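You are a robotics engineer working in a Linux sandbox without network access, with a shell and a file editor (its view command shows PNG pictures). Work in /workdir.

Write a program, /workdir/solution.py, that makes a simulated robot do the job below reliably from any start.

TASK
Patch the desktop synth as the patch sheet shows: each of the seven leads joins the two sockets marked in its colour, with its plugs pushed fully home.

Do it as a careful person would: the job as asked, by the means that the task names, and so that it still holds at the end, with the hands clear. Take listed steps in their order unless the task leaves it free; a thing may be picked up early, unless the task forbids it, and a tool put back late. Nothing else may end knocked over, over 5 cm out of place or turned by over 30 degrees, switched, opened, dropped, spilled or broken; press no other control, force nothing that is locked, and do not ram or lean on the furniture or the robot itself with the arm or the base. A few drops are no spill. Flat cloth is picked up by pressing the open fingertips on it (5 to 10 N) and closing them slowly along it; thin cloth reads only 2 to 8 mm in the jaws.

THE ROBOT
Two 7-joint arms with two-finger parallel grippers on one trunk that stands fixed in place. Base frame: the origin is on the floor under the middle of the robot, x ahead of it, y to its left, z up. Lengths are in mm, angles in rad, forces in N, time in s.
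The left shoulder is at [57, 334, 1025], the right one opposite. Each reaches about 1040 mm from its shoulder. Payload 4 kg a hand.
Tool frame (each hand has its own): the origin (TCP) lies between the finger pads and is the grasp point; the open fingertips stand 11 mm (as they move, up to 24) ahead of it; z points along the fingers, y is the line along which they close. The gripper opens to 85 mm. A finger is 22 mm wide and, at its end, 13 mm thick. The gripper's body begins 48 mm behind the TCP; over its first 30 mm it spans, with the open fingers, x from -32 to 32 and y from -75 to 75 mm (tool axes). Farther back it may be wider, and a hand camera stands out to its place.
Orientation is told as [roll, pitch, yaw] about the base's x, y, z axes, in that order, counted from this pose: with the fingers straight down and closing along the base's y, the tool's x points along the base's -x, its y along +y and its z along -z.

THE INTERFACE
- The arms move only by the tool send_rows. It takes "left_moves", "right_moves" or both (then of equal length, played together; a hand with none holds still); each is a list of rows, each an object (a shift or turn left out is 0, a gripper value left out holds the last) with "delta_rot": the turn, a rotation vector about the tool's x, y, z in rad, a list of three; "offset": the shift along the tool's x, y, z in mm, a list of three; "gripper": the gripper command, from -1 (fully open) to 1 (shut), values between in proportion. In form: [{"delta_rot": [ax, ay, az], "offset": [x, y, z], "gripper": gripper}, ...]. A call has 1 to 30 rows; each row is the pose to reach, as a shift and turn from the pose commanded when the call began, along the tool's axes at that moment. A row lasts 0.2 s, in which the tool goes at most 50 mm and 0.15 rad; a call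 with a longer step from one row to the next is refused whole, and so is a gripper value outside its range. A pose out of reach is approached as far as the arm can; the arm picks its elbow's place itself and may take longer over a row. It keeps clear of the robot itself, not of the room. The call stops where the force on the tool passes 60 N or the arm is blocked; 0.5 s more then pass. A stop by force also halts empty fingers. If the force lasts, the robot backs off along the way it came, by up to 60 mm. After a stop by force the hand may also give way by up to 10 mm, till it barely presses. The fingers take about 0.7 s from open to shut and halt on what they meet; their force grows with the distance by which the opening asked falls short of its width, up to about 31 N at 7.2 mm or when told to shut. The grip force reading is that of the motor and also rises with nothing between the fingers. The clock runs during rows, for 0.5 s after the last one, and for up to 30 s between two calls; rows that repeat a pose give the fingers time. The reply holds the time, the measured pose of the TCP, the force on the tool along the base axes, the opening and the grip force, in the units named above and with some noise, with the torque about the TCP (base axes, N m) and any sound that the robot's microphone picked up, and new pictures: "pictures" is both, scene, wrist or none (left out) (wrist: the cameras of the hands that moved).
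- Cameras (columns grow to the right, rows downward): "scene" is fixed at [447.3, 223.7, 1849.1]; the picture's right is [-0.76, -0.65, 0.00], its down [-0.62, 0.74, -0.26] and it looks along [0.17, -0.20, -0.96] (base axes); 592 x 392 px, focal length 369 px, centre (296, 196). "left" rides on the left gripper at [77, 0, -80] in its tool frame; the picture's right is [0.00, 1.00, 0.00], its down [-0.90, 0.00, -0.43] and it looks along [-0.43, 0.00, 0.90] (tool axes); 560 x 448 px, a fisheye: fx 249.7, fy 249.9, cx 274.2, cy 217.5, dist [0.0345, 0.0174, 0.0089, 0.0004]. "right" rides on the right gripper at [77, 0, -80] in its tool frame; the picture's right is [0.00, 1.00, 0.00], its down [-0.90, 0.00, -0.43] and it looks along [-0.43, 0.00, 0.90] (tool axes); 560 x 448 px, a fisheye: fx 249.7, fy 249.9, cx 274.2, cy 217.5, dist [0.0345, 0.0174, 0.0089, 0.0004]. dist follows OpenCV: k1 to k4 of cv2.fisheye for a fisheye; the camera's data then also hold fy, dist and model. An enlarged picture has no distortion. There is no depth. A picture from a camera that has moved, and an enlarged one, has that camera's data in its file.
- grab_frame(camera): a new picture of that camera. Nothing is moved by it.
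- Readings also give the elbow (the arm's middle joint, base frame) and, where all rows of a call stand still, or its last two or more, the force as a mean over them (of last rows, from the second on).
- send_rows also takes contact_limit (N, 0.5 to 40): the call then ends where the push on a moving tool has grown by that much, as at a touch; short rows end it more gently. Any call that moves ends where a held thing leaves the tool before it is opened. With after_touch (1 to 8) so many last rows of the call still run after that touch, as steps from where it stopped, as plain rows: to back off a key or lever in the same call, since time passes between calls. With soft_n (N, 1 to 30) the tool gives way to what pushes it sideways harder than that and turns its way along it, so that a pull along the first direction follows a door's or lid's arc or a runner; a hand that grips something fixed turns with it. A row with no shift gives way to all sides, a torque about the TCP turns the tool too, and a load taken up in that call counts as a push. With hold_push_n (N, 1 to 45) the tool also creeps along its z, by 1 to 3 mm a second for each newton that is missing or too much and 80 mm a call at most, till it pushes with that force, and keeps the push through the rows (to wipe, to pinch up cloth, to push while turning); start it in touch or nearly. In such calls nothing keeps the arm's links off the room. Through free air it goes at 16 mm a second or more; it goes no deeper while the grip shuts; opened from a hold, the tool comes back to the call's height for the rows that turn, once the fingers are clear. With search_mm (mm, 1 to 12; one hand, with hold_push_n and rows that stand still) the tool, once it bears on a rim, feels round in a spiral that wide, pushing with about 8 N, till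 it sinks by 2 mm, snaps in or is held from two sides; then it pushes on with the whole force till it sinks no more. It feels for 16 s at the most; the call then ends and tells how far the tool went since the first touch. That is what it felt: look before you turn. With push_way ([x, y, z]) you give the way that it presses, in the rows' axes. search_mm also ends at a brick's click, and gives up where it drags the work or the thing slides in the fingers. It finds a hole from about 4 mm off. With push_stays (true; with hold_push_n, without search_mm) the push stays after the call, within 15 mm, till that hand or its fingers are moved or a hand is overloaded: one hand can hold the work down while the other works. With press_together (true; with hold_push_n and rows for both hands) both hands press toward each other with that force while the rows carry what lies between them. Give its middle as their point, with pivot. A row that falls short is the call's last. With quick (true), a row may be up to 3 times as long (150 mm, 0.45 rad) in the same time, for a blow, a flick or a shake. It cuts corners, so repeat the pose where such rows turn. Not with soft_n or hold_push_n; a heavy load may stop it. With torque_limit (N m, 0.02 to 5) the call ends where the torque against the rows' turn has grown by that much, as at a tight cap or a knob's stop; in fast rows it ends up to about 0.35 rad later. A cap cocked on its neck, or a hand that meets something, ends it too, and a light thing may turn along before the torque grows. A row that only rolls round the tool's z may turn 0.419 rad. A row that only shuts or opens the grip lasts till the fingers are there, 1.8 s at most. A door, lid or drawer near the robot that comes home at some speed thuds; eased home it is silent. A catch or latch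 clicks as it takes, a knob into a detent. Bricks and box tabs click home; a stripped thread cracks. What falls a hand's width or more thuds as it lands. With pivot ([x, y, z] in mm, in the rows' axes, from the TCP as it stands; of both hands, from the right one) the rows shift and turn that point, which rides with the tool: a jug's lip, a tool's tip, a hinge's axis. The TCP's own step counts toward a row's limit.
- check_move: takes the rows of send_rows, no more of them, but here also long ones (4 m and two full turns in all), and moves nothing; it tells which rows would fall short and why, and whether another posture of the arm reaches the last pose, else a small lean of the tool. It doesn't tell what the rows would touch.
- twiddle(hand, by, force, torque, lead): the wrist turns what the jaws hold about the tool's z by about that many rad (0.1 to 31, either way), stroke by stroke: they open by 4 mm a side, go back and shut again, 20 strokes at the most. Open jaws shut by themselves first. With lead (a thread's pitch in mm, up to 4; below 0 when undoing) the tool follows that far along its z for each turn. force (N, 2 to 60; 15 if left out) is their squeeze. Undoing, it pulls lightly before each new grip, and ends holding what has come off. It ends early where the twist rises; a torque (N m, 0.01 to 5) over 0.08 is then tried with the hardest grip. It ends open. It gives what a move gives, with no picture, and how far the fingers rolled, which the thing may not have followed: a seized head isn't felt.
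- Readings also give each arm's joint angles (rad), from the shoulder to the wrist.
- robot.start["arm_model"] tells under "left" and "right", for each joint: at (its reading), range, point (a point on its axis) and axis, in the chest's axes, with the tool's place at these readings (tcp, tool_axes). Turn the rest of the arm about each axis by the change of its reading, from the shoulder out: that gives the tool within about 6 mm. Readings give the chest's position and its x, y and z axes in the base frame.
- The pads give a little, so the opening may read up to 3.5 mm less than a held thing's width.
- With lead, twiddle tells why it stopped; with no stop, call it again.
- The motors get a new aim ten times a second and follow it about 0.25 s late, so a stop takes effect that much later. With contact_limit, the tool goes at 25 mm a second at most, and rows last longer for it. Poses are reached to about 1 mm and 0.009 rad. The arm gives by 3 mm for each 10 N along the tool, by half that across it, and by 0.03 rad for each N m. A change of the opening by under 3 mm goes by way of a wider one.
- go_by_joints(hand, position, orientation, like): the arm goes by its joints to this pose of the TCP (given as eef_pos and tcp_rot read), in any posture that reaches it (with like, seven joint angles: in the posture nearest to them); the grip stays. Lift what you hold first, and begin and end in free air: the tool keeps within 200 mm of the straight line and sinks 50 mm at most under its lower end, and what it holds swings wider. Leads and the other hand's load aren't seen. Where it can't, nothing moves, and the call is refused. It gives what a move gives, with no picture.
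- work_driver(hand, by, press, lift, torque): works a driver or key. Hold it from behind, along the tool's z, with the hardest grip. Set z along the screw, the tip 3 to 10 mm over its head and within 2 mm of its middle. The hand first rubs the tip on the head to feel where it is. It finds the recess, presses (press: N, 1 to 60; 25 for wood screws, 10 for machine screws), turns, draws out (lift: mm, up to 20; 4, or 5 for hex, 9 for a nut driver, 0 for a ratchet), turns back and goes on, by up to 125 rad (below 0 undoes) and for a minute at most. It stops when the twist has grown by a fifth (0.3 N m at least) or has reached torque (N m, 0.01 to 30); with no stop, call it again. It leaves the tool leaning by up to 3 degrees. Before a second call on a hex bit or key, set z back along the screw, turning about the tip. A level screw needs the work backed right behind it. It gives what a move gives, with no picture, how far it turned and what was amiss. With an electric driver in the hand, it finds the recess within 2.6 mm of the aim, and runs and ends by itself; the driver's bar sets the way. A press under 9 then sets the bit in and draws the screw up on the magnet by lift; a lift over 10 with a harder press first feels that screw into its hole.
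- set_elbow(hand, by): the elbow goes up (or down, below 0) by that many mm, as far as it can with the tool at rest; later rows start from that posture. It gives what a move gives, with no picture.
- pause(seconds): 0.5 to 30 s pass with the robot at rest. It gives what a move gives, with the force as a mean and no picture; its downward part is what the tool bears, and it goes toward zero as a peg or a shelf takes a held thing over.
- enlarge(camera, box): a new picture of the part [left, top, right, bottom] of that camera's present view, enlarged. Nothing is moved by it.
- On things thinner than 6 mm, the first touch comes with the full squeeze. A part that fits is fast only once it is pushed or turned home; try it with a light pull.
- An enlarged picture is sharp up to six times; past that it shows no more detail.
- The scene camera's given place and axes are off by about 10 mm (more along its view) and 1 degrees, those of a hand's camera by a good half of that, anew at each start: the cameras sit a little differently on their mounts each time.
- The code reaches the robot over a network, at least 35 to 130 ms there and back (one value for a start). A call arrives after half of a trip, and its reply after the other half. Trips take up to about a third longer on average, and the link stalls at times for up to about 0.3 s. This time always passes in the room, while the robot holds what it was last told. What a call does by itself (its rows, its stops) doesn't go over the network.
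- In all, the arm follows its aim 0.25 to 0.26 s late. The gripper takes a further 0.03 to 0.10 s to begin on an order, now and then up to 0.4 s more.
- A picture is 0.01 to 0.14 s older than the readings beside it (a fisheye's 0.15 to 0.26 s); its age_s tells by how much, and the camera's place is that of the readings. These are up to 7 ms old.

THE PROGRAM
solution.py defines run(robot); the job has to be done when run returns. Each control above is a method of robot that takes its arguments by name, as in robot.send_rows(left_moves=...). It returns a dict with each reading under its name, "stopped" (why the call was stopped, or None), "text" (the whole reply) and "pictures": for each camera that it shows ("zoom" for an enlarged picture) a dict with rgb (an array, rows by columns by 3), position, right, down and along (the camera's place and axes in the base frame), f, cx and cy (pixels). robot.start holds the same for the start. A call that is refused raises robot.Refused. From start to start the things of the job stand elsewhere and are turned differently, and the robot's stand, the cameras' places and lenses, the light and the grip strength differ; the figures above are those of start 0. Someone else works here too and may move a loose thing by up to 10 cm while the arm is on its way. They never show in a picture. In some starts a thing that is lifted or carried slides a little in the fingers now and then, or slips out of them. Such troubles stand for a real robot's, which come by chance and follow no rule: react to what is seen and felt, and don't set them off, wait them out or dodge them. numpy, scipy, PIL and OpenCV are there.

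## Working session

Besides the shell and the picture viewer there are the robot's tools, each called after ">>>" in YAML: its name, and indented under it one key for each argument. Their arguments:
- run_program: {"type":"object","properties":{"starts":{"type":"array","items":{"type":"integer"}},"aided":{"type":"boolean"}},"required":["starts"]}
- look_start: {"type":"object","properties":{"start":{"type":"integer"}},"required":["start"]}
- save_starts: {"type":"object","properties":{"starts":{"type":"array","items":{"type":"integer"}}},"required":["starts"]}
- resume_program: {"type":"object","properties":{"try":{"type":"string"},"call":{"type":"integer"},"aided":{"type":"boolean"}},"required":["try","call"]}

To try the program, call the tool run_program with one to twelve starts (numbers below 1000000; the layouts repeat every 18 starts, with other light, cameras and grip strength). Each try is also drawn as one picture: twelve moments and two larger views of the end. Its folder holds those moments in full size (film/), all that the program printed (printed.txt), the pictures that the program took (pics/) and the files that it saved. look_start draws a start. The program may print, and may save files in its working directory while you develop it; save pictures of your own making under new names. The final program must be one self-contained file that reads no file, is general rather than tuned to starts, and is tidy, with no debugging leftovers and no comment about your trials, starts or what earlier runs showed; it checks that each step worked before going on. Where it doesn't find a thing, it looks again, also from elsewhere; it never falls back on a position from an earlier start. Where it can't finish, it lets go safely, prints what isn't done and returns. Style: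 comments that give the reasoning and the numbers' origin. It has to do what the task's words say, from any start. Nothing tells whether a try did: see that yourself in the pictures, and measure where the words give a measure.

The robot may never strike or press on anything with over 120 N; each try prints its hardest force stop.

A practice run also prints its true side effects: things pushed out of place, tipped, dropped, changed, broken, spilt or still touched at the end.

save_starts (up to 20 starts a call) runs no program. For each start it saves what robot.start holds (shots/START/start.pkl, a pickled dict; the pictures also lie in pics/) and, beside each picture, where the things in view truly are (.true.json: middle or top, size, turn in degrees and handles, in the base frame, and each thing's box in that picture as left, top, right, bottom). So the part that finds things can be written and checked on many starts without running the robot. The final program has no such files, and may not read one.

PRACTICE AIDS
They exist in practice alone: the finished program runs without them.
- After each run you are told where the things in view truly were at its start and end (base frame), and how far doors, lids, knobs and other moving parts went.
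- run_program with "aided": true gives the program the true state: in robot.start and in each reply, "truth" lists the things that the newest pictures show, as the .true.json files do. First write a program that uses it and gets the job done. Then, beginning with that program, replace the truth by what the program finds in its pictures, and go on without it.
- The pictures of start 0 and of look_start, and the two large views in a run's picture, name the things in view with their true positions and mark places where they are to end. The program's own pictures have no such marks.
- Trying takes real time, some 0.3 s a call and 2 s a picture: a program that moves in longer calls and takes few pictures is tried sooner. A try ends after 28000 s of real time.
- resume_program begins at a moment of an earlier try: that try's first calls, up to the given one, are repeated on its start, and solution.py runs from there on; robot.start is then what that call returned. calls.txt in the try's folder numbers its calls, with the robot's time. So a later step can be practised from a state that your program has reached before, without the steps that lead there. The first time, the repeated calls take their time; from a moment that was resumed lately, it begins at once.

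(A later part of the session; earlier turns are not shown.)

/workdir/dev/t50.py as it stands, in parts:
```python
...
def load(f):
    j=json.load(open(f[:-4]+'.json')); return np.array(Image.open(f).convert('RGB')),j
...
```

```bash
cd /workdir && tail -12 runs/026_start319/calls.txt | cut -c1-400; python - <<'E'
import pickle
c=pickle.load(open('runs/026_start319/calls.pkl','rb'))
print(type(c), len(c))
for x in c[-8:]:
    print(str(x)[:1500]); print()
E
```

```text
164 295.9 s send_rows
165 298.4 s send_rows
166 299.2 s send_rows
167 301.9 s send_rows
168 302.7 s send_rows
169 304.7 s send_rows
170 305.5 s send_rows
171 307.3 s send_rows
172 308.1 s send_rows
173 311.5 s go_by_joints
174 314.8 s go_by_joints
175 314.9 s enlarge
<class 'list'> 175
(168, 'send_rows', {'left_moves': [{'offset': [0.0937660034922106, 0.07111863164113871, 0.9623669138236818], 'delta_rot': [-0.002300040100186187, -0.013991063599539073, -0.0044676108331357335]}]}, {'stopped': None, 'text': "time: 302.7\nleft_eef_pos: [697.0, -204.9, 840.0]\nleft_tcp_rot: [0.002, -0.487, -0.785]\nleft_wrist_force: [-1.9, 1.3, -1.0]\nleft_torque: [0.12, 0.15, 0.0]\nleft_width: 13.7\nleft_grasp_force: 37.5\nleft_joint angles: [0.833, 1.175, 0.534, 0.702, -0.677, 0.892, -2.768]\nleft_elbow: [325.6, 47.4, 1186.9]\nright_eef_pos: [681.7, -337.9, 945.7]\nright_tcp_rot: [-0.009, -0.668, 0.768]\nright_wrist_force: [0.0, 0.8, 1.5]\nright_torque: [-0.04, -0.01, -0.01]\nright_width: 14.1\nright_grasp_force: 37.6\nright_joint angles: [-0.475, 0.644, -0.309, 1.555, -0.614, 0.681, -1.688]\nright_elbow: [281.4, -452.4, 1364.0]\nleft joints allow a turn about the tool's z of: [6.283, -0.349]\nchest position: [-0.2, 0.1, 1024.9]\nchest axes: [[1.0, 0.0, 0.0001], [0.0, 1.0, -0.0001], [-0.0001, 0.0001, 1.0]]\nstops so far: 2",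 'time': 302.7, 'left_eef_pos': [697.0, -204.9, 840.0], 'left_tcp_rot': [0.002, -0.487, -0.785], 'left_wrist_force': [-1.9, 1.3, -1.0], 'left_torque': [0.12, 0.15, 0.0], 'left_width': 13.7, 'left_grasp_force': 37.5, 'left_joint angles': [0.833, 1.175, 0.534, 0.702, -0.677, 0.892, -2.768], 'left_elbow': [325.6, 47.4, 1186.9], 'right_eef_pos': [681.7, -337.9, 945.7], 'right_tcp_rot': [-0.009, -0.668, 0.768], 'right_wrist_force': [0.0, 0.8, 1.5], 'right_torque

(169, 'send_rows', {'left_moves': [{'offset': [0.011535764230969416, 0.05650925039905, -0.253080730004348], 'delta_rot': [2.936981983489236e-06, 6.276656008466013e-06, 5.5722815664244095e-06]}, {'offset': [0.045997987995619924, 0.22532636498495226, -1.009140282996727], 'delta_rot': [1.1710993681422935e-05, 2.50276914426166e-05, 2.2219051591697564e-05]}, {'offset': [0.10295328883442424, 0.5043283705919538, -2.258670771422247], 'delta_rot': [2.621169680585616e-05, 5.601730115238622e-05, 4.9730967284204936e-05]}, {'offset': [0.1816854207933328, 0.8900066551186433, -3.9859586243945206], 'delta_rot': [4.625673660156204e-05, 9.885577281503225e-05, 8.776205034132936e-05]}, {'offset': [0.2812042816314218, 1.3775110903614147, -6.169282194966671], 'delta_rot': [7.15940350627255e-05, 0.00015300438779388214, 0.00013583403782753883]}, {'offset': [0.40025836393144737, 1.9607110251904376, -8.781184922444913], 'delta_rot': [0.00010190496096005883, 0.00021778219583794894, 0.00019334239660792377]}, {'offset': [0.5373504935317024, 2.6322723820447482, -11.788820614569955], 'delta_rot': [0.00013680833681368305, 0.00029237457842600374, 0.0002595639257039045]}, {'offset': [0.6907566573597274, 3.3837498872129745, -15.154366507442349], 'delta_rot': [0.00017586523242076667, 0.0003758434930675675, 0.000333665850964447]}, {'offset': [0.8585476838972439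, 4.20569327505006, -18.835498908724084], 'delta_rot': [0.0002185844846577634, 0.00046713926973113824, 0.00041471629768439214]}, {'offset': [1.03861350363

(170, 'send_rows', {'left_moves': [{'offset': [-0.7590974587403357, -0.06855851622580911, 1.4279603558876548], 'delta_rot': [-0.0019999918333255986, 0.006999997666662664, 7.0000000000453e-06]}]}, {'stopped': None, 'text': "time: 305.5\nleft_eef_pos: [697.2, -205.3, 840.0]\nleft_tcp_rot: [0.003, -0.48, -0.789]\nleft_wrist_force: [-2.2, 0.2, 0.0]\nleft_torque: [0.08, 0.11, 0.05]\nleft_width: 13.7\nleft_grasp_force: 37.8\nleft_joint angles: [0.829, 1.18, 0.538, 0.682, -0.67, 0.908, -2.775]\nleft_elbow: [329.9, 46.3, 1183.0]\nright_eef_pos: [681.7, -337.9, 945.6]\nright_tcp_rot: [-0.009, -0.668, 0.768]\nright_wrist_force: [0.6, 0.1, -0.4]\nright_torque: [0.01, 0.0, -0.02]\nright_width: 14.1\nright_grasp_force: 37.6\nright_joint angles: [-0.475, 0.644, -0.309, 1.555, -0.614, 0.681, -1.688]\nright_elbow: [281.2, -451.4, 1363.4]\nleft joints allow a turn about the tool's z of: [6.283, -0.349]\nchest position: [-0.1, -0.0, 1024.9]\nchest axes: [[1.0, 0.0, 0.0], [0.0, 1.0, 0.0], [0.0, 0.0, 1.0]]\nstops so far: 2", 'time': 305.5, 'left_eef_pos': [697.2, -205.3, 840.0], 'left_tcp_rot': [0.003, -0.48, -0.789], 'left_wrist_force': [-2.2, 0.2, 0.0], 'left_torque': [0.08, 0.11, 0.05], 'left_width': 13.7, 'left_grasp_force': 37.8, 'left_joint angles': [0.829, 1.18, 0.538, 0.682, -0.67, 0.908, -2.775], 'left_elbow': [329.9, 46.3, 1183.0], 'right_eef_pos': [681.7, -337.9, 945.6], 'right_tcp_rot': [-0.009, -0.668, 0.768], 'right_wrist_force': [0.6, 0.1, -0.4], 'right_torque': [0.01, 0.0, -0.02]

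(171, 'send_rows', {'left_moves': [{'offset': [-0.1146395758328079, -0.07376823397110682, -0.27548873301776744], 'delta_rot': [3.0801174024211344e-07, -2.136882567624028e-05, -7.631917841804029e-06]}, {'offset': [-0.4565967884044511, -0.2938107409488565, -1.0972412434691496], 'delta_rot': [1.2267767946871247e-06, -8.510967617279376e-05, -3.039708713709386e-05]}, {'offset': [-1.0200206549996413, -0.6563625326314468, -2.4511971180676317], 'delta_rot': [2.740574838543703e-06, -0.00019013192786572136, -6.790598952740382e-05]}, {'offset': [-1.7952708370501114, -1.1552202473448998, -4.314189796411175], 'delta_rot': [4.823504367575671e-06, -0.0003346386209106096, -0.00011951683729343002]}, {'offset': [-2.7690825890011292, -1.7818482912809985, -6.654342957254355], 'delta_rot': [7.4399258799825956e-06, -0.0005161572057247391, -0.00018434655452078826]}, {'offset': [-3.924793721785101, -2.5255248848738847, -9.431615931201938], 'delta_rot': [1.0545071678400601e-05, -0.0007315818489954546, -0.0002612858867732894]}, {'offset': [-5.242629697496556, -3.3735255154209374, -12.598488807664147], 'delta_rot': [1.4085811857197099e-05, -0.0009772265753494379, -0.00034901838074467357]}, {'offset': [-6.700041977217786, -4.31134065702349, -16.100775513701823], 'delta_rot': [1.8001563370259924e-05, -0.001248888335413108, -0.00044604290913901847]}, {'offset': [-8.272093832771825, -5.322924032597151, -19.878550952757262], 'delta_rot': [2.222532662363436e-05, -0.0015419189211530308, -0.0005506993553751982

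(172, 'send_rows', {'left_moves': [{'offset': [-0.7015305215024114, 0.14437443370295758, 1.3917654077801465], 'delta_rot': [-0.0008701418807440733, 0.0030088260219945013, -0.0035283884575157067]}]}, {'stopped': None, 'text': "time: 308.1\nleft_eef_pos: [697.4, -205.1, 840.1]\nleft_tcp_rot: [0.0, -0.478, -0.784]\nleft_wrist_force: [-1.9, -1.3, -0.3]\nleft_torque: [-0.08, 0.14, 0.0]\nleft_width: 13.7\nleft_grasp_force: 37.6\nleft_joint angles: [0.829, 1.182, 0.538, 0.677, -0.67, 0.911, -2.782]\nleft_elbow: [329.1, 44.7, 1182.3]\nright_eef_pos: [681.7, -338.0, 945.6]\nright_tcp_rot: [-0.009, -0.668, 0.768]\nright_wrist_force: [-0.6, -0.1, 0.5]\nright_torque: [-0.02, 0.0, 0.02]\nright_width: 14.1\nright_grasp_force: 37.7\nright_joint angles: [-0.475, 0.644, -0.309, 1.555, -0.614, 0.681, -1.688]\nright_elbow: [281.2, -451.4, 1363.4]\nleft joints allow a turn about the tool's z of: [6.283, -0.349]\nchest position: [-0.1, -0.0, 1024.9]\nchest axes: [[1.0, 0.0, 0.0], [0.0, 1.0, 0.0], [0.0, 0.0, 1.0]]\nstops so far: 2", 'time': 308.1, 'left_eef_pos': [697.4, -205.1, 840.1], 'left_tcp_rot': [0.0, -0.478, -0.784], 'left_wrist_force': [-1.9, -1.3, -0.3], 'left_torque': [-0.08, 0.14, 0.0], 'left_width': 13.7, 'left_grasp_force': 37.6, 'left_joint angles': [0.829, 1.182, 0.538, 0.677, -0.67, 0.911, -2.782], 'left_elbow': [329.1, 44.7, 1182.3], 'right_eef_pos': [681.7, -338.0, 945.6], 'right_tcp_rot': [-0.009, -0.668, 0.768], 'right_wrist_force': [-0.6, -0.1, 0.5], 'right_torque': [-0.02, 0

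(173, 'go_by_joints', {'hand': 'right', 'position': [580.85, -341.3936136845098, 1002.8], 'orientation': [0.005125702805648891, -0.29472622697458317, 0.688164483244639], 'like': [0.2144112556388548, 0.448967393757203, 0.538047181184285, 1.52839252863223, -0.5271378039955166, 1.1014186801281847, -1.978070828579738]}, {'stopped': None, 'text': 'time: 311.5\nleft_eef_pos: [697.3, -205.2, 840.1]\nleft_tcp_rot: [0.002, -0.48, -0.785]\nleft_wrist_force: [-2.9, -1.7, 0.9]\nleft_torque: [0.03, 0.08, -0.04]\nleft_width: 13.7\nleft_grasp_force: 37.5\nleft_joint angles: [0.829, 1.182, 0.538, 0.679, -0.67, 0.911, -2.782]\nleft_elbow: [328.0, 44.8, 1182.2]\nright_eef_pos: [581.0, -341.3, 1002.0]\nright_tcp_rot: [0.003, -0.295, 0.69]\nright_wrist_force: [0.5, 0.7, -2.0]\nright_torque: [-0.05, 0.0, -0.01]\nright_width: 14.1\nright_grasp_force: 37.8\nright_joint angles: [0.192, 0.422, 0.511, 1.555, -0.506, 1.089, -1.977]\nright_elbow: [235.2, -301.6, 1405.8]\nchest position: [-0.1, -0.0, 1024.9]\nchest axes: [[1.0, 0.0, 0.0], [0.0, 1.0, 0.0], [0.0, 0.0, 1.0]]\nstops so far: 2', 'time': 311.5, 'left_eef_pos': [697.3, -205.2, 840.1], 'left_tcp_rot': [0.002, -0.48, -0.785], 'left_wrist_force': [-2.9, -1.7, 0.9], 'left_torque': [0.03, 0.08, -0.04], 'left_width': 13.7, 'left_grasp_force': 37.5, 'left_joint angles': [0.829, 1.182, 0.538, 0.679, -0.67, 0.911, -2.782], 'left_elbow': [328.0, 44.8, 1182.2], 'right_eef_pos': [581.0, -341.3, 1002.0], 'right_tcp_rot': [0.003, -0.295, 0.69], 'right_wrist_

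(174, 'go_by_joints', {'hand': 'right', 'position': [480.0, -344.78722736901955, 1060.0], 'orientation': [-2.7755575615628914e-17, -0.34906585039886573, 0.49860462533403493], 'like': [0.968337687048894, 0.4246361005455801, 1.6019433174557254, 1.787053194665368, -0.7739656278435739, 1.278915541711235, -1.8407466406777393]}, {'stopped': 'stopped (right hand): the held thing left the tool; the commanded pose is now the measured one', 'text': 'time: 314.8\nleft_eef_pos: [697.5, -205.8, 840.6]\nleft_tcp_rot: [-0.007, -0.48, -0.782]\nleft_wrist_force: [-1.9, -1.3, -1.1]\nleft_torque: [-0.11, 0.09, -0.02]\nleft_width: 13.7\nleft_grasp_force: 38.1\nleft_joint angles: [0.824, 1.183, 0.534, 0.672, -0.674, 0.915, -2.78]\nleft_elbow: [330.6, 46.3, 1182.2]\nright_eef_pos: [489.1, -348.8, 1053.2]\nright_tcp_rot: [0.001, -0.352, 0.509]\nright_wrist_force: [0.5, -0.3, 0.0]\nright_torque: [0.01, 0.03, 0.0]\nright_width: 0.0\nright_grasp_force: 31.2\nright_joint angles: [0.965, 0.354, 1.567, 1.813, -0.712, 1.229, -1.845]\nright_elbow: [157.4, -211.3, 1418.1]\nchest position: [-0.1, -0.0, 1024.9]\nchest axes: [[1.0, 0.0, 0.0], [0.0, 1.0, 0.0], [0.0, 0.0, 1.0]]\nheard: thud\nstops so far: 2\nstopped (right hand): the held thing left the tool; the commanded pose is now the measured one', 'time': 314.8, 'left_eef_pos': [697.5, -205.8, 840.6], 'left_tcp_rot': [-0.007, -0.48, -0.782], 'left_wrist_force': [-1.9, -1.3, -1.1], 'left_torque': [-0.11, 0.09, -0.02], 'left_width': 13.7, 'left_grasp_force':

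(175, 'enlarge', {'camera': 'scene', 'box': [150, 60, 450, 300]}, {'stopped': None, 'text': '1.63 times; it has an f, cx and cy of its own', '1.63 times; it has an f, cx and cy of its own': '', 'truth': [{'name': 'red synth lead', 'centre': [676.0, 163.0, 743.0], 'corners': [[618.0, 195.0, 747.0], [611.0, 152.0, 747.0], [715.0, 136.0, 742.0], [722.0, 171.0, 742.0]], 'top_z': 747.0}, {'name': 'red synth plug', 'centre': [576.0, 157.0, 747.0], 'size': [14.0, 14.0, 76.0], 'yaw': -119.0, 'tilt': 90, 'foot_top_z': [740.0, 754.0]}, {'name': 'red synth plug', 'centre': [583.0, 201.0, 747.0], 'size': [14.0, 14.0, 76.0], 'yaw': 94.0, 'tilt': 90, 'foot_top_z': [740.0, 754.0]}, {'name': 'yellow synth lead', 'centre': [656.0, -273.0, 820.0], 'corners': [[702.0, -210.0, 842.0], [580.0, -294.0, 747.0], [590.0, -298.0, 748.0], [702.0, -210.0, 847.0]], 'top_z': 874.0}, {'name': 'yellow synth plug', 'centre': [548.0, -279.0, 747.0], 'size': [14.0, 14.0, 76.0], 'yaw': -116.0, 'tilt': 90, 'foot_top_z': [737.0, 756.0]}, {'name': 'yellow synth plug', 'centre': [701.0, -210.0, 806.0], 'size': [14.0, 14.0, 76.0], 'yaw': 37.0, 'tilt': 1, 'foot_top_z': [768.0, 844.0]}, {'name': 'white synth lead', 'centre': [817.0, -449.0, 743.0], 'corners': [[858.0, -424.0, 742.0], [753.0, -433.0, 747.0], [758.0, -477.0, 747.0], [861.0, -465.0, 742.0]], 'top_z': 747.0}, {'name': 'white synth plug', 'centre': [722.0, -480.0, 747.0], 'size': [14.0, 14.0, 76.0], 'yaw': -119.0, 'tilt': 91, 'foot_top_z': [740.0, 755.0]},
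```

```bash
cd /workdir && python - <<'E'
import pickle, numpy as np
c=pickle.load(open('runs/026_start319/calls.pkl','rb'))
for n,name,a,r in c[125:172]:
    if name!='send_rows': print(n,name); continue
    rows=a.get('left_moves') or []
    print(n, len(rows), np.round(rows[-1].get('offset',[0,0,0]),1) if rows else None, {k:v for k,v in a.items() if 'moves' not in k}, r['time'], r['left_eef_pos'], r['left_wrist_force'], r['left_torque'], r['left_joint angles'], (r['stopped'] or '')[:200])
E
```

```text
126 6 [ 10.7   0.5 122.1] {'contact_limit': 5} 256.4 [679.0, -187.3, 872.5] [-0.4, 0.0, 0.2] [0.01, 0.02, -0.01] [0.867, 1.021, 0.499, 0.981, -0.737, 0.723, -2.613] 
127 enlarge
128 4 [-3.   0.8 44.3] {'contact_limit': 12} 259.4 [701.6, -206.1, 837.4] [0.2, 0.4, 0.0] [-0.05, 0.02, 0.0] [0.84, 1.141, 0.506, 0.824, -0.74, 0.749, -2.662] 
129 1 [ 3.4 -2.1  0. ] {'contact_limit': 12} 260.2 [698.1, -206.6, 835.8] [0.6, 0.0, 0.1] [0.0, 0.01, -0.03] [0.846, 1.136, 0.503, 0.841, -0.742, 0.737, -2.656] 
130 1 [0 0 0] {} 261.4 [698.5, -205.9, 837.1] [2.0, 1.0, 0.3] [0.07, -0.08, 0.01] [0.852, 1.134, 0.511, 0.846, -0.738, 0.733, -2.67] 
131 2 [-1.9  1.1 -2.3] {} 262.4 [698.6, -205.8, 837.1] [1.5, 0.4, -2.9] [0.0, -0.1, 0.01] [0.85, 1.134, 0.51, 0.845, -0.738, 0.737, -2.669] 
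132 2 [-1.9  0.7 -2.3] {} 263.3 [698.7, -205.9, 837.1] [1.1, -0.1, -8.6] [0.03, -0.05, -0.01] [0.848, 1.136, 0.51, 0.838, -0.737, 0.744, -2.672] 
133 2 [-1.9  0.4 -2.3] {} 264.3 [698.9, -205.7, 837.2] [0.2, -2.4, -9.4] [-0.12, -0.03, 0.02] [0.845, 1.136, 0.508, 0.836, -0.74, 0.745, -2.669] 
134 2 [-2.4 -0.8 -2.1] {} 265.3 [699.3, -206.1, 837.5] [-1.7, -2.1, -6.6] [-0.03, 0.09, -0.03] [0.843, 1.143, 0.515, 0.813, -0.733, 0.768, -2.683] 
135 2 [-1.7 -1.4 -2.5] {} 266.3 [699.1, -206.3, 837.5] [2.2, -0.8, -8.3] [-0.04, -0.01, -0.03] [0.848, 1.143, 0.518, 0.819, -0.731, 0.763, -2.686] 
136 2 [-2.5  0.5 -2. ] {} 267.4 [699.1, -206.4, 837.6] [0.5, -1.4, -8.0] [-0.04, -0.06, -0.04] [0.848, 1.145, 0.52, 0.812, -0.73, 0.768, -2.69] 
137 2 [-2.1 -0.3 -2.2] {} 268.4 [699.2, -206.5, 837.6] [2.6, -1.3, -8.8] [-0.09, -0.16, 0.0] [0.848, 1.145, 0.522, 0.81, -0.73, 0.771, -2.691] 
138 2 [-2.7  0.5 -1.9] {} 269.4 [699.4, -206.6, 837.7] [1.2, -1.2, -7.2] [-0.06, -0.05, -0.01] [0.846, 1.15, 0.525, 0.796, -0.726, 0.785, -2.7] 
139 2 [-2.3  0.  -2.1] {} 270.4 [699.5, -206.7, 837.6] [1.0, -0.5, -7.7] [-0.07, -0.12, 0.0] [0.846, 1.154, 0.529, 0.787, -0.723, 0.794, -2.707] 
140 2 [-2.   0.2 -2.3] {} 271.9 [699.5, -207.0, 837.7] [-1.4, 3.1, -3.9] [0.1, 0.03, 0.0] [0.846, 1.157, 0.532, 0.775, -0.714, 0.805, -2.717] stopped in row 2 (left hand): the arm was blocked; the commanded pose is now the measured one
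141 2 [-0.1  0.6 -3.4] {} 272.9 [699.2, -206.6, 837.7] [2.9, -1.4, -7.9] [-0.11, -0.13, 0.02] [0.848, 1.15, 0.525, 0.794, -0.719, 0.785, -2.705] 
142 2 [-2.8  0.5 -1.8] {} 273.9 [699.3, -206.7, 837.7] [2.4, -0.7, -8.4] [-0.11, -0.13, 0.03] [0.846, 1.154, 0.529, 0.784, -0.717, 0.798, -2.712] 
143 2 [-2.5  0.6 -2. ] {} 274.8 [699.7, -207.0, 837.8] [-0.6, 0.2, -6.4] [-0.08, -0.02, -0.02] [0.845, 1.161, 0.534, 0.763, -0.712, 0.817, -2.724] 
144 2 [-1.3 -0.1 -2.7] {} 275.8 [699.5, -206.6, 837.9] [3.0, -2.7, -7.9] [-0.14, -0.11, 0.0] [0.845, 1.157, 0.532, 0.77, -0.714, 0.812, -2.721] 
145 2 [-3.3  0.1 -1.6] {} 276.8 [700.0, -206.9, 838.0] [-3.2, 0.1, -7.0] [-0.07, 0.08, 0.0] [0.84, 1.169, 0.538, 0.737, -0.709, 0.843, -2.737] 
146 2 [-0.5 -1.1 -3.2] {} 277.8 [699.8, -206.9, 838.0] [0.2, -0.3, -8.0] [-0.12, -0.05, 0.0] [0.843, 1.166, 0.538, 0.745, -0.709, 0.834, -2.735] 
147 2 [-1.6 -0.  -2.5] {} 278.8 [699.7, -206.9, 838.0] [3.0, -2.2, -8.7] [-0.11, -0.13, -0.01] [0.843, 1.166, 0.539, 0.745, -0.707, 0.836, -2.737] 
148 2 [-3.1  0.3 -1.7] {} 279.8 [700.0, -207.0, 838.1] [-1.1, -1.1, -7.1] [-0.09, -0.02, -0.01] [0.84, 1.173, 0.543, 0.724, -0.703, 0.855, -2.745] 
149 2 [-1.5 -0.8 -2.6] {} 280.8 [699.9, -207.1, 838.3] [1.2, -2.4, -8.3] [-0.2, -0.1, 0.02] [0.84, 1.173, 0.543, 0.724, -0.703, 0.855, -2.745] 
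150 2 [-2.6 -0.4 -2. ] {} 282.2 [700.0, -207.2, 838.3] [-3.2, 0.2, -3.7] [0.0, 0.1, -0.01] [0.836, 1.176, 0.543, 0.71, -0.696, 0.867, -2.754] stopped in row 2 (left hand): the arm was blocked; the commanded pose is now the measured one
151 2 [-0.4 -1.  -3.2] {} 283.2 [699.8, -207.2, 838.3] [1.5, -1.4, -7.2] [-0.08, -0.09, 0.03] [0.84, 1.175, 0.543, 0.721, -0.696, 0.859, -2.752] 
152 2 [-2.4  0.  -2.1] {} 284.2 [699.8, -207.3, 838.4] [2.9, -0.9, -8.1] [-0.1, -0.16, 0.0] [0.841, 1.175, 0.545, 0.719, -0.695, 0.86, -2.754] 
153 2 [-2.6  0.7 -2. ] {} 285.2 [700.2, -207.6, 838.5] [-0.7, 1.9, -6.5] [0.01, 0.02, 0.03] [0.836, 1.185, 0.55, 0.689, -0.689, 0.887, -2.77] 
154 2 [-0.6  0.4 -3.1] {} 286.2 [699.9, -207.4, 838.5] [2.3, -1.3, -8.3] [-0.07, -0.12, 0.0] [0.838, 1.178, 0.546, 0.703, -0.693, 0.874, -2.761] 
155 2 [-2.6  0.4 -2. ] {} 287.2 [700.2, -207.4, 838.5] [0.4, -1.7, -8.5] [-0.12, -0.05, 0.02] [0.833, 1.187, 0.55, 0.682, -0.689, 0.895, -2.77] 
156 2 [ -3.8   0.  -42.1] {'contact_limit': 7} 288.5 [697.8, -205.6, 839.1] [-3.5, 1.4, -3.7] [0.06, 0.16, 0.01] [0.833, 1.18, 0.545, 0.689, -0.686, 0.901, -2.768] stopped in row 1 (left hand): the force on the tool changed by as much as was asked; the commanded pose now lies on the row's line, as far along as the tool got
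157 7 [ -10.7    0.3 -150.8] {'contact_limit': 5} 289.5 [697.5, -205.4, 839.2] [-1.4, -0.2, -3.7] [0.01, 0.12, 0.02] [0.834, 1.176, 0.543, 0.7, -0.686, 0.89, -2.765] stopped in row 2 (left hand): the force on the tool changed by as much as was asked; the commanded pose now lies on the row's line, as far along as the tool got
158 1 [-0.3  0.1  0.3] {} 290.3 [697.8, -205.5, 839.2] [-2.7, -0.1, -1.5] [0.08, 0.13, 0.0] [0.831, 1.182, 0.543, 0.686, -0.684, 0.902, -2.768] 
159 2 [-11.6  -0.1 -22. ] {'contact_limit': 5} 291.4 [697.7, -205.5, 839.3] [-2.1, 1.3, -2.8] [0.05, 0.1, -0.05] [0.831, 1.18, 0.541, 0.688, -0.684, 0.901, -2.768] stopped in row 1 (left hand): the force on the tool changed by as much as was asked; the commanded pose now lies on the row's line, as far along as the tool got
160 1 [-0.  -0.   0.2] {} 292.2 [697.7, -205.5, 839.3] [-1.4, 0.3, -1.9] [0.02, 0.12, 0.0] [0.831, 1.18, 0.541, 0.689, -0.684, 0.899, -2.768] 
161 4 [  4.3  17.7 -81.6] {'contact_limit': 5} 293.2 [697.2, -205.1, 839.3] [-0.6, 0.1, -0.9] [0.03, 0.09, -0.04] [0.833, 1.178, 0.541, 0.696, -0.682, 0.895, -2.766] stopped in row 1 (left hand): the force on the tool changed by as much as was asked; the commanded pose now lies on the row's line, as far along as the tool got
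162 1 [-0.6  0.1  0.5] {} 294.0 [697.4, -205.3, 839.3] [-2.4, 1.7, -0.3] [0.15, 0.2, 0.04] [0.831, 1.183, 0.543, 0.681, -0.681, 0.909, -2.773] 
163 4 [-27.  -17.4 -65.1] {'contact_limit': 5} 295.1 [697.7, -205.9, 839.4] [-2.0, 3.4, -1.4] [0.17, 0.15, 0.02] [0.829, 1.19, 0.548, 0.66, -0.674, 0.927, -2.787] stopped in row 2 (left hand): the force on the tool changed by as much as was asked; the commanded pose now lies on the row's line, as far along as the tool got
164 1 [0.3 0.3 0.2] {} 295.9 [697.6, -205.6, 839.3] [-3.5, 3.9, -4.1] [0.16, 0.17, -0.03] [0.833, 1.178, 0.539, 0.696, -0.682, 0.894, -2.766] 
165 26 [ -5.7   0.1 -77.6] {'contact_limit': 9} 298.4 [697.2, -205.1, 839.5] [-2.6, 1.5, -5.0] [0.08, 0.16, -0.04] [0.833, 1.173, 0.536, 0.707, -0.682, 0.885, -2.761] stopped in row 9 (left hand): the force on the tool changed by as much as was asked; the commanded pose now lies on the row's line, as far along as the tool got
166 1 [-0.5  0.1  0.7] {} 299.2 [697.6, -205.4, 839.6] [-4.7, 2.1, -3.9] [0.15, 0.25, -0.06] [0.831, 1.178, 0.536, 0.693, -0.681, 0.897, -2.766] 
167 9 [-11.7  -0.  -21.5] {'contact_limit': 9} 301.9 [697.5, -205.4, 840.0] [-2.1, -0.2, -3.0] [0.02, 0.12, -0.02] [0.824, 1.189, 0.541, 0.654, -0.668, 0.932, -2.784] stopped in row 9 (left hand): the force on the tool changed by as much as was asked; the commanded pose now lies on the row's line, as far along as the tool got
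168 1 [0.1 0.1 1. ] {} 302.7 [697.0, -204.9, 840.0] [-1.9, 1.3, -1.0] [0.12, 0.15, 0.0] [0.833, 1.175, 0.534, 0.702, -0.677, 0.892, -2.768] 
169 28 [  3.7  18.  -80.5] {'contact_limit': 9} 304.7 [696.9, -204.6, 840.0] [-0.6, -0.5, -1.2] [0.04, 0.05, 0.02] [0.833, 1.169, 0.529, 0.714, -0.679, 0.88, -2.756] stopped in row 7 (left hand): the force on the tool changed by as much as was asked; the commanded pose now lies on the row's line, as far along as the tool got
170 1 [-0.8 -0.1  1.4] {} 305.5 [697.2, -205.3, 840.0] [-2.2, 0.2, 0.0] [0.08, 0.11, 0.05] [0.829, 1.18, 0.538, 0.682, -0.67, 0.908, -2.775] 
171 24 [-26.8 -17.2 -64.4] {'contact_limit': 9} 307.3 [696.8, -204.8, 840.0] [0.2, -2.4, -1.8] [0.01, 0.02, 0.0] [0.833, 1.171, 0.531, 0.707, -0.675, 0.885, -2.761] stopped in row 6 (left hand): the force on the tool changed by as much as was asked; the commanded pose now lies on the row's line, as far along as the tool got
172 1 [-0.7  0.1  1.4] {} 308.1 [697.4, -205.1, 840.1] [-1.9, -1.3, -0.3] [-0.08, 0.14, 0.0] [0.829, 1.182, 0.538, 0.677, -0.67, 0.911, -2.782] 
```

```bash
cd /workdir && cat dev/e14.py dev/e8.py dev/dbg.py dev/b.sh dev/p9_run.py; cat dev/t52.py | head -40
```

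```text
# first four leads only; third lead: hold of the last plug is given up; fourth lead: the last pin misses once (dev only)
_F = {'n': -1, 'done': set(), 'leads': []}
_pl = Patcher.patch_lead
def _lead(b, colour):
    if colour not in _F['leads']: _F['leads'].append(colour)
    _F['n'] = _F['leads'].index(colour); _pl(b, colour)
Patcher.patch_lead = _lead
_enter = Patcher.enter
def _en(b, h, aim, heading):
    global TOUCHES
    if len(b.held) == 1 and _F['n'] in (2, 3) and _F['n'] not in _F['done']:
        _F['done'].add(_F['n']); log('INJECT', _F['n'], h)
        if _F['n'] == 2:
            b.held[h].score = 0.0; raise Trouble('injected: hold given up')
        keep, TOUCHES = TOUCHES, ((-8, 0), (8, 0))
        try: return _enter(b, h, aim, heading)
        finally: TOUCHES = keep
    return _enter(b, h, aim, heading)
Patcher.enter = _en
_order = Patcher.lead_order
def _lo(b):
    _F['order'] = _order(b)[:4]; return _F['order']
Patcher.lead_order = _lo
Patcher.open_leads = lambda b: [c for c in _F.get('order', COLOURS) if not b.is_patched(c)]
class Abort(Exception): pass
_log0 = log; _cnt = [0]
def log(*a):
    _log0(*a)
    if a and a[0] == 'TROUBLE':
        _cnt[0] += 1
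        if _cnt[0] >= MAXT: raise Abort('too many troubles')
MAXT = 22
_run = run; _survey = Patcher.survey; _b = []
def _s(b):
    _b.append(b); _survey(b)
    log('synth', b.room.synth.round(3).tolist(), round(b.misfit, 2), 'wall', b.room.walls[0], b.patch)
    log('mounts', [(m.error.round(2).tolist(), m.cast.round(3).tolist()) for m in b.mounts.values()])
    log('lying', {c: len(p) for c, p in b.lying.items()})
Patcher.survey = _s
def run(robot):
    global print
    spy = Spy(robot); t0 = _tm.time(); say = print
    print = lambda *a, **k: say(*a, **k) if k else _log0('PRINT', *a) if ' lead: ' not in a[0] else 0
    try: _run(spy)
    except Exception: log(_tb.format_exc())
    b = _b[0]
    log('END', b.proud, b.open_leads(), 'REAL', round(_tm.time() - t0), 'sim', b.state['time'])
    spy.enlarge(camera='scene', box=[150, 60, 450, 300])
    _pk.dump(spy.calls, open('calls.pkl', 'wb'))
    say('open', b.open_leads(), 'troubles', _cnt[0], 'sim', b.state['time'])


# ======================= dev only =======================
import pickle as _pk, time as _tm, traceback as _tb
np.set_printoptions(suppress=True, linewidth=220, precision=1)
_LOG = open('log.txt', 'w')
def log(*a):
    print(*a, file=_LOG); _LOG.flush()
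class Spy:
    def __init__(s, robot):
        s.r = robot; s.start = robot.start; s.Refused = robot.Refused; s.n = 0; s.calls = []; s.truth = []
    def __getattr__(s, name):
        f = getattr(s.r, name)
        def call(**kw):
            s.n += 1
            try: r = f(**kw)
            except s.Refused as e:
                log('#%d %s REFUSED %s' % (s.n, name, e)); raise
            if 'truth' in r: s.truth = r['truth']
            s.calls.append((s.n, name, kw, {k: v for k, v in r.items() if k != 'pictures'}))
            hs = [h for h in HANDS if h + '_moves' in kw or kw.get('hand') == h]
            opt = {k: v for k, v in kw.items() if not k.endswith('_moves') and k not in ('position', 'orientation', 'like', 'hand')}
            line = '#%d %s t=%s %s' % (s.n, name, r.get('time', ''), opt or '')
            for h in hs:
                if h + '_eef_pos' in r:
                    line += ' | %s %s F%s w%s q%s e%s' % (h[0], r[h + '_eef_pos'], r[h + '_wrist_force'], r[h + '_width'], [round(a, 2) for a in r[h + '_joint angles']], [int(a) for a in r[h + '_elbow']])
            known = ('time', 'left', 'right', 'chest')
            extra = [l for l in r.get('text', '').split('\n') if not l.startswith(known) and name not in ('enlarge', 'grab_frame')]
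            if name == 'check_move': extra = [r['text']]
            log(line, *extra)
            return r
        return call
def P3(v, n=1): return np.round(np.asarray(v, float), n if np.abs(v).max() > 1.5 else 3).tolist()
def truth(b, colour):
    return ' '.join('T%s/%s' % ([int(k) for k in t['centre']], t.get('tilt')) for t in b.robot.truth if t['name'] == colour + ' synth plug')
#!/bin/bash
cd /workdir/dev; cat p1_base.py p2_arm.py p3_view.py p4_plug.py p4b_sheet.py p5_move.py p6_survey.py "$@" > ../solution.py; python -m py_compile ../solution.py

def run(robot):
    patcher = Patcher(robot)
    try:
        patcher.survey()
        patcher.patch_all()
    except patcher.mishaps as trouble:
        print(f"Stopped: {trouble}")
    for h in HANDS:
        try:
            patcher.rest(h)
        except patcher.mishaps as trouble:
            print(f"The {h} hand did not get to its rest: {trouble}")
    if patcher.open_leads():
        print("Not done: these leads are not patched:", ", ".join(patcher.open_leads()))
    else:
        print("All seven leads are patched.")
import re,glob,ast,collections,numpy as np
N=collections.Counter(); rows=[]
for d in sorted(glob.glob('runs/025_*')):
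    sunk=[];seq=[];inj=False
    for l in open(d+'/log.txt'):
        if l.startswith('INJECT 3'): inj=True
        if l.startswith('   sunk'):
            v=re.findall(r'\[[^]]*\]',l); sunk.append((ast.literal_eval(v[0]),ast.literal_eval(v[1])))
        if l.startswith('  entered'):
            a,b=l.split()[1:3]; ok=sunk[-1][0][2]<23
            seq.append((a,b,ok,sunk)); sunk=[]
        if l.startswith(('  in hand','TROUBLE')) and seq:
            if seq[0][0]!='-8':
                N[(len(seq),seq[-1][:3])]+=1
                if seq[-1][2] and len(seq[-1][3])>1: print(d[-3:],len(seq),[(s[0][2],s[1]) for s in seq[-1][3]],'others',[t[3][0][0][2] for t in seq[:-1]])
                rows+=[t[3] for t in seq if not t[2]]
            seq=[]
for k in sorted(N): print(k,N[k])
print('misses: first depth',sorted(round(30-r[0][0][2],1) for r in rows))
print('side',sorted(round(float(np.hypot(*r[0][1][:2])),1) for r in rows))
```

```bash
cd /workdir && cat dev/p6_survey.py; sed -n 1,140p dev/p2_arm.py
```

```text
# --------------------------------------------------------------------------- the survey

LEVEL_WAYS = [level(angle) for angle in np.radians(np.arange(0, 360, 10))]
ROUGH_SCALES = np.arange(0.92, 1.09, 0.02)     # an uncalibrated camera misjudges the height


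class Survey(Body):
    """Finds the synth, the wall, the sheet and the leads, and calibrates the hand cameras on the sockets."""

    def __init__(self, robot):
        super().__init__(robot)
        self.sightings = []                # pictures of the bare sockets, for the calibration
        self.misfit = 0.0                  # mm by which they disagree after it
        self.patch = {}                    # colour: its two sockets
        self.lying = {}                    # colour: its plugs as last seen on the desk
        self.seated = {}                   # socket: colour of the plug that is home in it

    def among_cables(self, h):
        """The loop of a plugged lead reaches some 110 mm from the tails of its plugs."""
        return any(np.linalg.norm(self.sockets()[k] - RELIEF * UP - self.poses[h][0]) < 120 for k in self.seated)

    def leave(self, h):
        """Draw the fingers back nearly along their own line: whatever cable lies on them slides off."""
        p, R = self.poses[h]
        self.shift(h, p - 35 * R[:, 2] + 8 * UP, contact_limit=7)
        self.thread({h: (p - 135 * R[:, 2] + 20 * UP, R)})

    def rest(self, h):
        """Out of the other hand's way, high over the desk's edge."""
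        if self.among_cables(h):
            self.leave(h)
        y = 0.0 if self.room.synth is None else self.room.synth[1]
        p = np.array([480, max(y / 2 + SIDE[h] * 270, self.room.walls[0] + 190), 1060])
        if np.linalg.norm(self.poses[h][0] - p) > 60:
            self.jump(h, p, tool_axes(20, self.heading(h, p, 30)))

    def sockets(self):
        return socket_grid(self.room.synth)

    def view_from(self, h, target, distance, leans, inward, above=0.15, rolls=(0,)):
        """Bring the camera to the easiest of several places from which it sees `target`."""
        options = []
        for rank, (lean, turned, roll) in enumerate(itertools.product(leans, inward, rolls)):
            R = tool_axes(lean, self.heading(h, target, turned), roll * SIDE[h])
            p = camera_pose(target, distance, R, above)
            cost, q = self.posture(h, p, R)
            options.append((cost + 0.05 * rank, rank, p, R, q))
        for cost, _, p, R, q in sorted(options)[:3]:
            if cost < UNFIT:
                try:
                    self.jump(h, p, R, q)
                    self.wait(SETTLE_TIME)
                    return True
                except Trouble:
                    continue
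        return False

    def find_synth(self):
        """Look along the desk until the grid of sockets is in view."""
        z = self.room.desk + PANEL_HEIGHT
        for h, y, distance in (("right", -60, 400), ("left", 60, 400), ("right", -250, 360), ("left", 300, 360)):
            self.rest(OTHER[h])
            if self.view_from(h, [705, y, z], distance, (15, 25), (15, 25), above=0.3):
                view = self.look(h, corners([705, y, z], 70, 290, 0))
                score, pose, grid = find_sockets(view, z, (560, 900, y - 400, y + 400), ROUGH_SCALES, {})
                rings = ring_pixels(view, grid)
                if score > 0.45 and len(rings) >= 13:
                    self.room.synth, self.sightings = pose, [(view, rings)]
                    return h
        raise Trouble("the synth was not found")

    def sight_sockets(self, h):
        """Add one picture of the sockets to the calibration."""
        synth = self.room.synth
        view = self.look(h, corners(synth[:3], 45, 175, 0))
        # The uncalibrated camera is off by less than half a pitch; search only that near.
        x, y = synth[:2]
        grid = find_sockets(view, synth[2], (x - 60, x + 60, y - 190, y + 190), ROUGH_SCALES, {})[2]
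        grid -= np.round((grid.mean(0)[1] - y) / PITCH) * (grid[0] - grid[1])
        rings = ring_pixels(view, grid)
        if len(rings) < 10:
            return False
        self.sightings.append((view, rings))
        self.room.synth, self.misfit = adjust(self.sightings, synth, list(self.mounts.values()))
        return True

    def calibrate(self, h):
        """Views that differ in lean, heading and roll separate the mount's error from the synth's place."""
        self.rest(OTHER[h])
        seen = 0
        for distance, leans, inward, rolls in (
                (290, (10, 20, 28), (18, 28), (0,)),
                (270, (25, 35), (0, 20), (70, 50)),
                (250, (35, 25), (55, 45), (0,)),
                (230, (38, 30), (20, 30), (0,))):
            if self.view_from(h, self.room.synth[:3], distance, leans, inward, above=0.3, rolls=rolls):
                seen += self.sight_sockets(h)
                if seen == 1:
                    desk = level_grid(540, 900, -400, 600, self.room.desk, 5.0)
                    self.mounts[h].cast = colour_cast(self.frame(h), desk)
        if seen < 2 or self.misfit > 1.2:
            return False
        self.room.desk = self.room.synth[2] - PANEL_HEIGHT
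        return True

    def follow_synth(self, h):
        """The synth stands loose on the desk. Look from where the hand is, and tell whether it has moved."""
        x, y, z, _ = self.room.synth
        view = self.look(h, corners([x, y, z + 15], 110, 230, 15))
        score, rough, grid = find_sockets(view, z, (x - 140, x + 140, y - 260, y + 260), [1.0],
                                          self.seated, self.room.synth)
        free = [k for k in range(16) if k not in self.seated]
        seen = {free[i]: view.on_level(uv, z) for i, uv in ring_pixels(view, grid[free]).items()}

        def misses(change):                # the search is good to 2 mm and 0.01 rad, a ring to 0.5 mm
            grid = socket_grid(rough + change)
            return np.concatenate([change / [2, 2, 0.01, 0.01]] + [(at - grid[k]) / 0.5 for k, at in seen.items()])

        pose = rough + least_squares(misses, np.zeros(4), loss="soft_l1").x
        moved = np.linalg.norm(socket_grid(pose) - self.sockets(), axis=1).max()
        log('  synth check', h, round(float(score), 2), len(seen), P3(pose - self.room.synth), round(moved, 1))
        if score < 0.2 or moved < (3.5 if len(seen) > 3 else 6):
            return False
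        log('SYNTH MOVED')
        self.room.synth = pose
        return True

    def check_synth(self):
        """With empty hands: look at the whole synth, as in the calibration, past wide open fingers."""
        for h in sorted(HANDS, key=lambda h: -SIDE[h] * self.room.synth[1]):
            self.rest(OTHER[h])
            if self.among_cables(h):
                self.leave(h)
            self.open_wide(h)
            if self.view_from(h, self.room.synth[:3], 310, (15, 22, 28), (10, 20), above=0.15):
                return self.follow_synth(h)
        return False

    def find_patch(self):
        """Read the sheet; a finger may hide part of it, so other places are tried too."""
        x, y, z = self.room.synth[:3]
        for h, lean, shift, distance in (("right", 38, 0, 470), ("left", 38, 0, 470), ("right", 50, -70, 450),
                                         ("left", 50, 70, 450), ("right", 30, 70, 500), ("left", 30, -70, 500)):
            middle = np.array([x + 230, y + shift, z + 100])
            self.rest(OTHER[h])
            if self.view_from(h, middle, distance, (lean, lean + 8), (0, 15), above=0.25):
                patch = read_sheet(self.look(h, corners(middle, 30, 270, 120)))
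                if patch:
                    return patch
        raise Trouble("the patch sheet could not be read")

    def find_wall(self, view):
        """The desk ends at a wall on the right: where its wood ends."""
        ys = np.arange(self.room.synth[1] - 200, -900, -4.0)
        points = np.stack(np.broadcast_arrays(np.arange(560, 760, 10.0)[:, None], ys, self.room.desk), -1)
        plain = view.sample(colour_map(view, "grey"), points) + ~view.sees(points)
        ends = np.nonzero(ndimage.minimum_filter1d(plain.mean(0), 9, origin=-4) > 0.6)[0]
        self.room.walls[0] = min(self.room.walls[0], ys[ends[0]] + 5 if len(ends) else ys[-1])
        log('  wall', ys[ends[0]] if len(ends) else None)

    def on_desk(self, places):
        x, y, _ = places.T
        return ((x > self.room.front) & (y > self.room.walls[0] - 10)
                & (self.room.box_distance(places, SYNTH_BOX) > 0) & (self.room.box_distance(places, SHEET_BOX) > -40))

    def plugs_on_desk(self, view, colour):
        origin = view.on_level(view.centre, self.room.desk + BARREL_RADIUS)
        found = find_plugs(view, colour, origin, UP, LEVEL_WAYS, self.on_desk)
        found = [plug for plug in found if plug.score > 0.68][:2]
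        if colour == "white":
            found = [white_way_round(view, plug) for plug in found]
        return [plug for plug in found if view.sees(plug.point([TIP + 8, RELIEF - 25])).all()]

    def scan(self, h, x, y, colours):
        """Look down on a part of the desk and note the plugs that lie there."""
        middle = np.array([x, y, self.room.desk])
        self.rest(OTHER[h])
        if not self.view_from(h, middle, 400, (5, 15), (20, 30, 45), above=0.2):
            return
        if h == "right":
            self.find_wall(self.frame(h))
        view = self.look(h, corners(middle, 170, 190, 0))
        for colour in colours:
            plugs = self.plugs_on_desk(view, colour)
            log('  scan', colour, [(P3(p.at), P3(p.way[:2]), round(float(p.score), 2)) for p in plugs]) if plugs else 0
            if sum(plug.score for plug in plugs) > sum(plug.score for plug in self.lying.get(colour, [])):
                self.lying[colour] = plugs

    def survey(self):
        for _ in range(3):                 # the views disagree if the synth was moved between them
            first = self.find_synth()
            if self.calibrate(first) and self.calibrate(OTHER[first]):
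                break
            self.mounts = {h: Mount() for h in HANDS}
        else:
            raise Trouble("the cameras could not be calibrated on the sockets")
        self.patch = self.find_patch()
        y = self.room.synth[1]
        self.scan("right", 640, max(y - 130, -240), COLOURS)      # from here the wall is seen too
        self.scan("right", 670, max(y - 350, self.room.walls[0] + 190), COLOURS)
        self.scan("left", 640, y + 130, COLOURS)
        self.scan("left", 670, y + 380, COLOURS)


# --------------------------------------------------------------------------- arm model

# Balls (x, y, z, radius; tool frame) that cover the hand behind the fingertips:
# knuckles, gripper body, cameras and wrist.
HAND_BALLS = np.array([
    [0, 30, -20, 18], [0, -30, -20, 18], [0, 46, -55, 22], [0, -46, -55, 22],
    [0, 0, -78, 38], [0, 0, -118, 44], [0, 0, -160, 46], [0, 0, -205, 46], [0, 0, -255, 48],
    [77, 0, -88, 24], [56, 26, -150, 24], [56, -26, -150, 24]], float)
ARM_RADII = np.array([62.0, 50, 48, 48, 50, 66, 52, 52, 52])     # wrist ... elbow ... upper arm
RADII = np.r_[HAND_BALLS[:, 3], ARM_RADII]


def about(axis, angles):
    """Rotation matrices about a coordinate axis."""
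    i, j = (axis + 1) % 3, (axis + 2) % 3
    R = np.tile(np.eye(3), (len(angles), 1, 1))
    R[:, i, i] = R[:, j, j] = np.cos(angles)
    R[:, j, i], R[:, i, j] = np.sin(angles), -np.sin(angles)
    return R


def zyz(R):
    return (np.arctan2(R[..., 1, 2], R[..., 0, 2]), np.arccos(np.clip(R[..., 2, 2], -1, 1)),
            np.arctan2(R[..., 2, 1], -R[..., 2, 0]))


class Arm:
    """The arm as a ball-hinge-ball chain. That is within 20 mm of the real one, which is
    enough to choose a posture and to keep the links off the room."""

    def __init__(self, model, chest):
        points, axes = np.array(model["point"]), unit(model["axis"])
        R, upright = np.eye(3), []
        for axis, reading in zip(axes, model["at"]):     # undo the readings: the arm stands upright
            upright.append(R @ axis)
            R = R @ turn(-reading * axis)
        self.signs = np.sign([a[2 - i % 2] for i, a in enumerate(upright)])
        self.mount = Rotation.from_matrix(R @ np.array(model["tool_axes"]).T).as_matrix()
        self.limits = np.array(model["range"])
        self.shoulder = points[1] + chest
        self.upper = np.linalg.norm(points[3] - points[1])
        self.fore = np.linalg.norm(points[5] - points[3])
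        self.hand = np.linalg.norm(model["tcp"] - points[5])

    def forward(self, q):
        """Elbow, wrist, TCP and tool axes for rows of joint angles."""
        t = (np.atleast_2d(q) * self.signs).T
        R = about(2, t[0]) @ about(1, t[1]) @ about(2, t[2])
        elbow = self.shoulder + self.upper * R[..., 2]
        R = R @ about(1, t[3])
        wrist = elbow + self.fore * R[..., 2]
        R = R @ about(2, t[4]) @ about(1, t[5]) @ about(2, t[6])
        return elbow, wrist, wrist + self.hand * R[..., 2], R @ self.mount

    def balls(self, q):
        elbow, wrist, p, R = self.forward(q)
        links = [wrist + (elbow - wrist) * k for k in np.linspace(0, 1, 6)]
        links += [elbow + (self.shoulder - elbow) * k for k in (0.2, 0.4, 0.6)]
        hand = p[:, None] + HAND_BALLS[:, :3] @ R.transpose(0, 2, 1)
        return np.concatenate([hand, np.stack(links, 1)], 1)

    def postures(self, p, R):
        """Joint angles that reach a pose, one row for each swivel of the raised elbow."""
        reach = p - self.hand * R[:, 2] - self.shoulder
        d = np.linalg.norm(reach)
        if not 300 < d < self.upper + self.fore - 6:
            return np.zeros((0, 7))
        n = reach / d
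        ahead = (d * d + self.upper ** 2 - self.fore ** 2) / (2 * d)
        high = unit(UP - n * n[2])
        swivel = np.radians(np.arange(-80, 81, 5.0))[:, None]
        out = np.cos(swivel) * high + np.sin(swivel) * np.cross(n, high)
        upper = unit(ahead * n + np.sqrt(self.upper ** 2 - ahead ** 2) * out)
        fore = unit(reach - self.upper * upper)
        hinge = unit(np.cross(upper, fore))
        first = np.stack([np.cross(hinge, upper), hinge, upper], -1)
        bend = np.arccos(np.clip(np.sum(upper * fore, 1), -1, 1))
        rest = (first @ about(1, bend)).transpose(0, 2, 1) @ R @ self.mount.T
        q = np.column_stack([*zyz(first), bend, *zyz(rest)]) * self.signs
        flipped = q * [1, 1, 1, 1, 1, -1, 1] - np.pi * np.sign(q) * [0, 0, 0, 0, 1, 0, 1]
        q = np.concatenate([q, flipped])                 # the wrist can be bent either way
        return q[self.slack(q).min(1) > 0.1]

    def track(self, q, p, R):
        """The postures on a straight move to a pose, for rows of starting postures. The robot
        spends the least joint motion on such a move, so its elbow drifts."""
        _, _, p0, R0 = self.forward(q)
        shift, spin = p - p0, rotvec(R @ R0.transpose(0, 2, 1))
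        count = int(3 + np.linalg.norm(shift[0]) / 15 + np.linalg.norm(spin[0]) / 0.1)
        nudges, path = np.vstack([np.zeros(7), 1e-4 * np.eye(7)]), []
        for k in np.arange(1, count + 1) / count:
            _, _, ps, Rs = self.forward((q[:, None] + nudges).reshape(-1, 7))
            E = np.repeat(turn(k * spin) @ R0, 8, 0) @ Rs.transpose(0, 2, 1)
            miss = np.hstack([(np.repeat(p0 + k * shift, 8, 0) - ps) / 1000,
                              (E - E.transpose(0, 2, 1))[:, [2, 0, 1], [1, 2, 0]] / 2]).reshape(-1, 8, 6)
            J = (miss[:, :1] - miss[:, 1:]) / 1e-4
            q = q + (J @ np.linalg.solve(J.transpose(0, 2, 1) @ J + 1e-5 * np.eye(6), miss[:, 0, :, None]))[..., 0]
            path.append(q)

    def slack(self, q):
        return np.minimum(q - self.limits[:, 0], self.limits[:, 1] - q)

    def strain(self, q):
        """Grows near joint ends, near stretched or lined-up joints, with a twisted upper arm
        and with the wrist bent backward."""
        slack = self.slack(q)
        return (np.sum(2 * np.maximum(0, 0.5 - slack) ** 2 + 30 * np.maximum(0, 0.1 - slack), 1)
                + 4 * np.maximum(0, 0.55 - abs(q[:, 5])) ** 2 + 6 * np.maximum(0, 0.45 - abs(q[:, 1])) ** 2
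                + 0.08 * q[:, 2] ** 2 + 0.03 * q[:, 4] ** 2 + 1.5 * (q[:, 5] < 0))


class Room:
    """What the arms have to keep clear of. The first values err on the safe side; the survey
    measures the desk's height, its right end and the synth."""

    def __init__(self):
        self.desk = DESK_GUESS
        self.front = 480.0                 # x of the desk's near edge, less 35 mm to spare
        self.walls = [-440.0, 900.0]       # y of the desk's right and left end
        self.synth = None                  # x, y, z, yaw of the socket grid

    def to_synth(self, P):
        return (P - self.synth[:3]) @ turn(self.synth[3] * UP)

    def box_distance(self, P, box):
        front, back, half, top = box
        x, y, z = np.moveaxis(self.to_synth(P), -1, 0)
        gaps = np.stack([np.maximum(front - x, x - back), abs(y) - half, z - top])
        return np.linalg.norm(np.maximum(gaps, 0), axis=0) + np.minimum(gaps.max(0), 0)

    def distance(self, P):
        x, y, z = np.moveaxis(P, -1, 0)
        gaps = [np.hypot(np.maximum(self.front - x, 0), np.maximum(z - self.desk, 0)),
                y - self.walls[0], self.walls[1] - y]
        if self.synth is not None:
            gaps += [self.box_distance(P, SYNTH_BOX), self.box_distance(P, SHEET_BOX)]
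        return np.min(gaps, axis=0)
```

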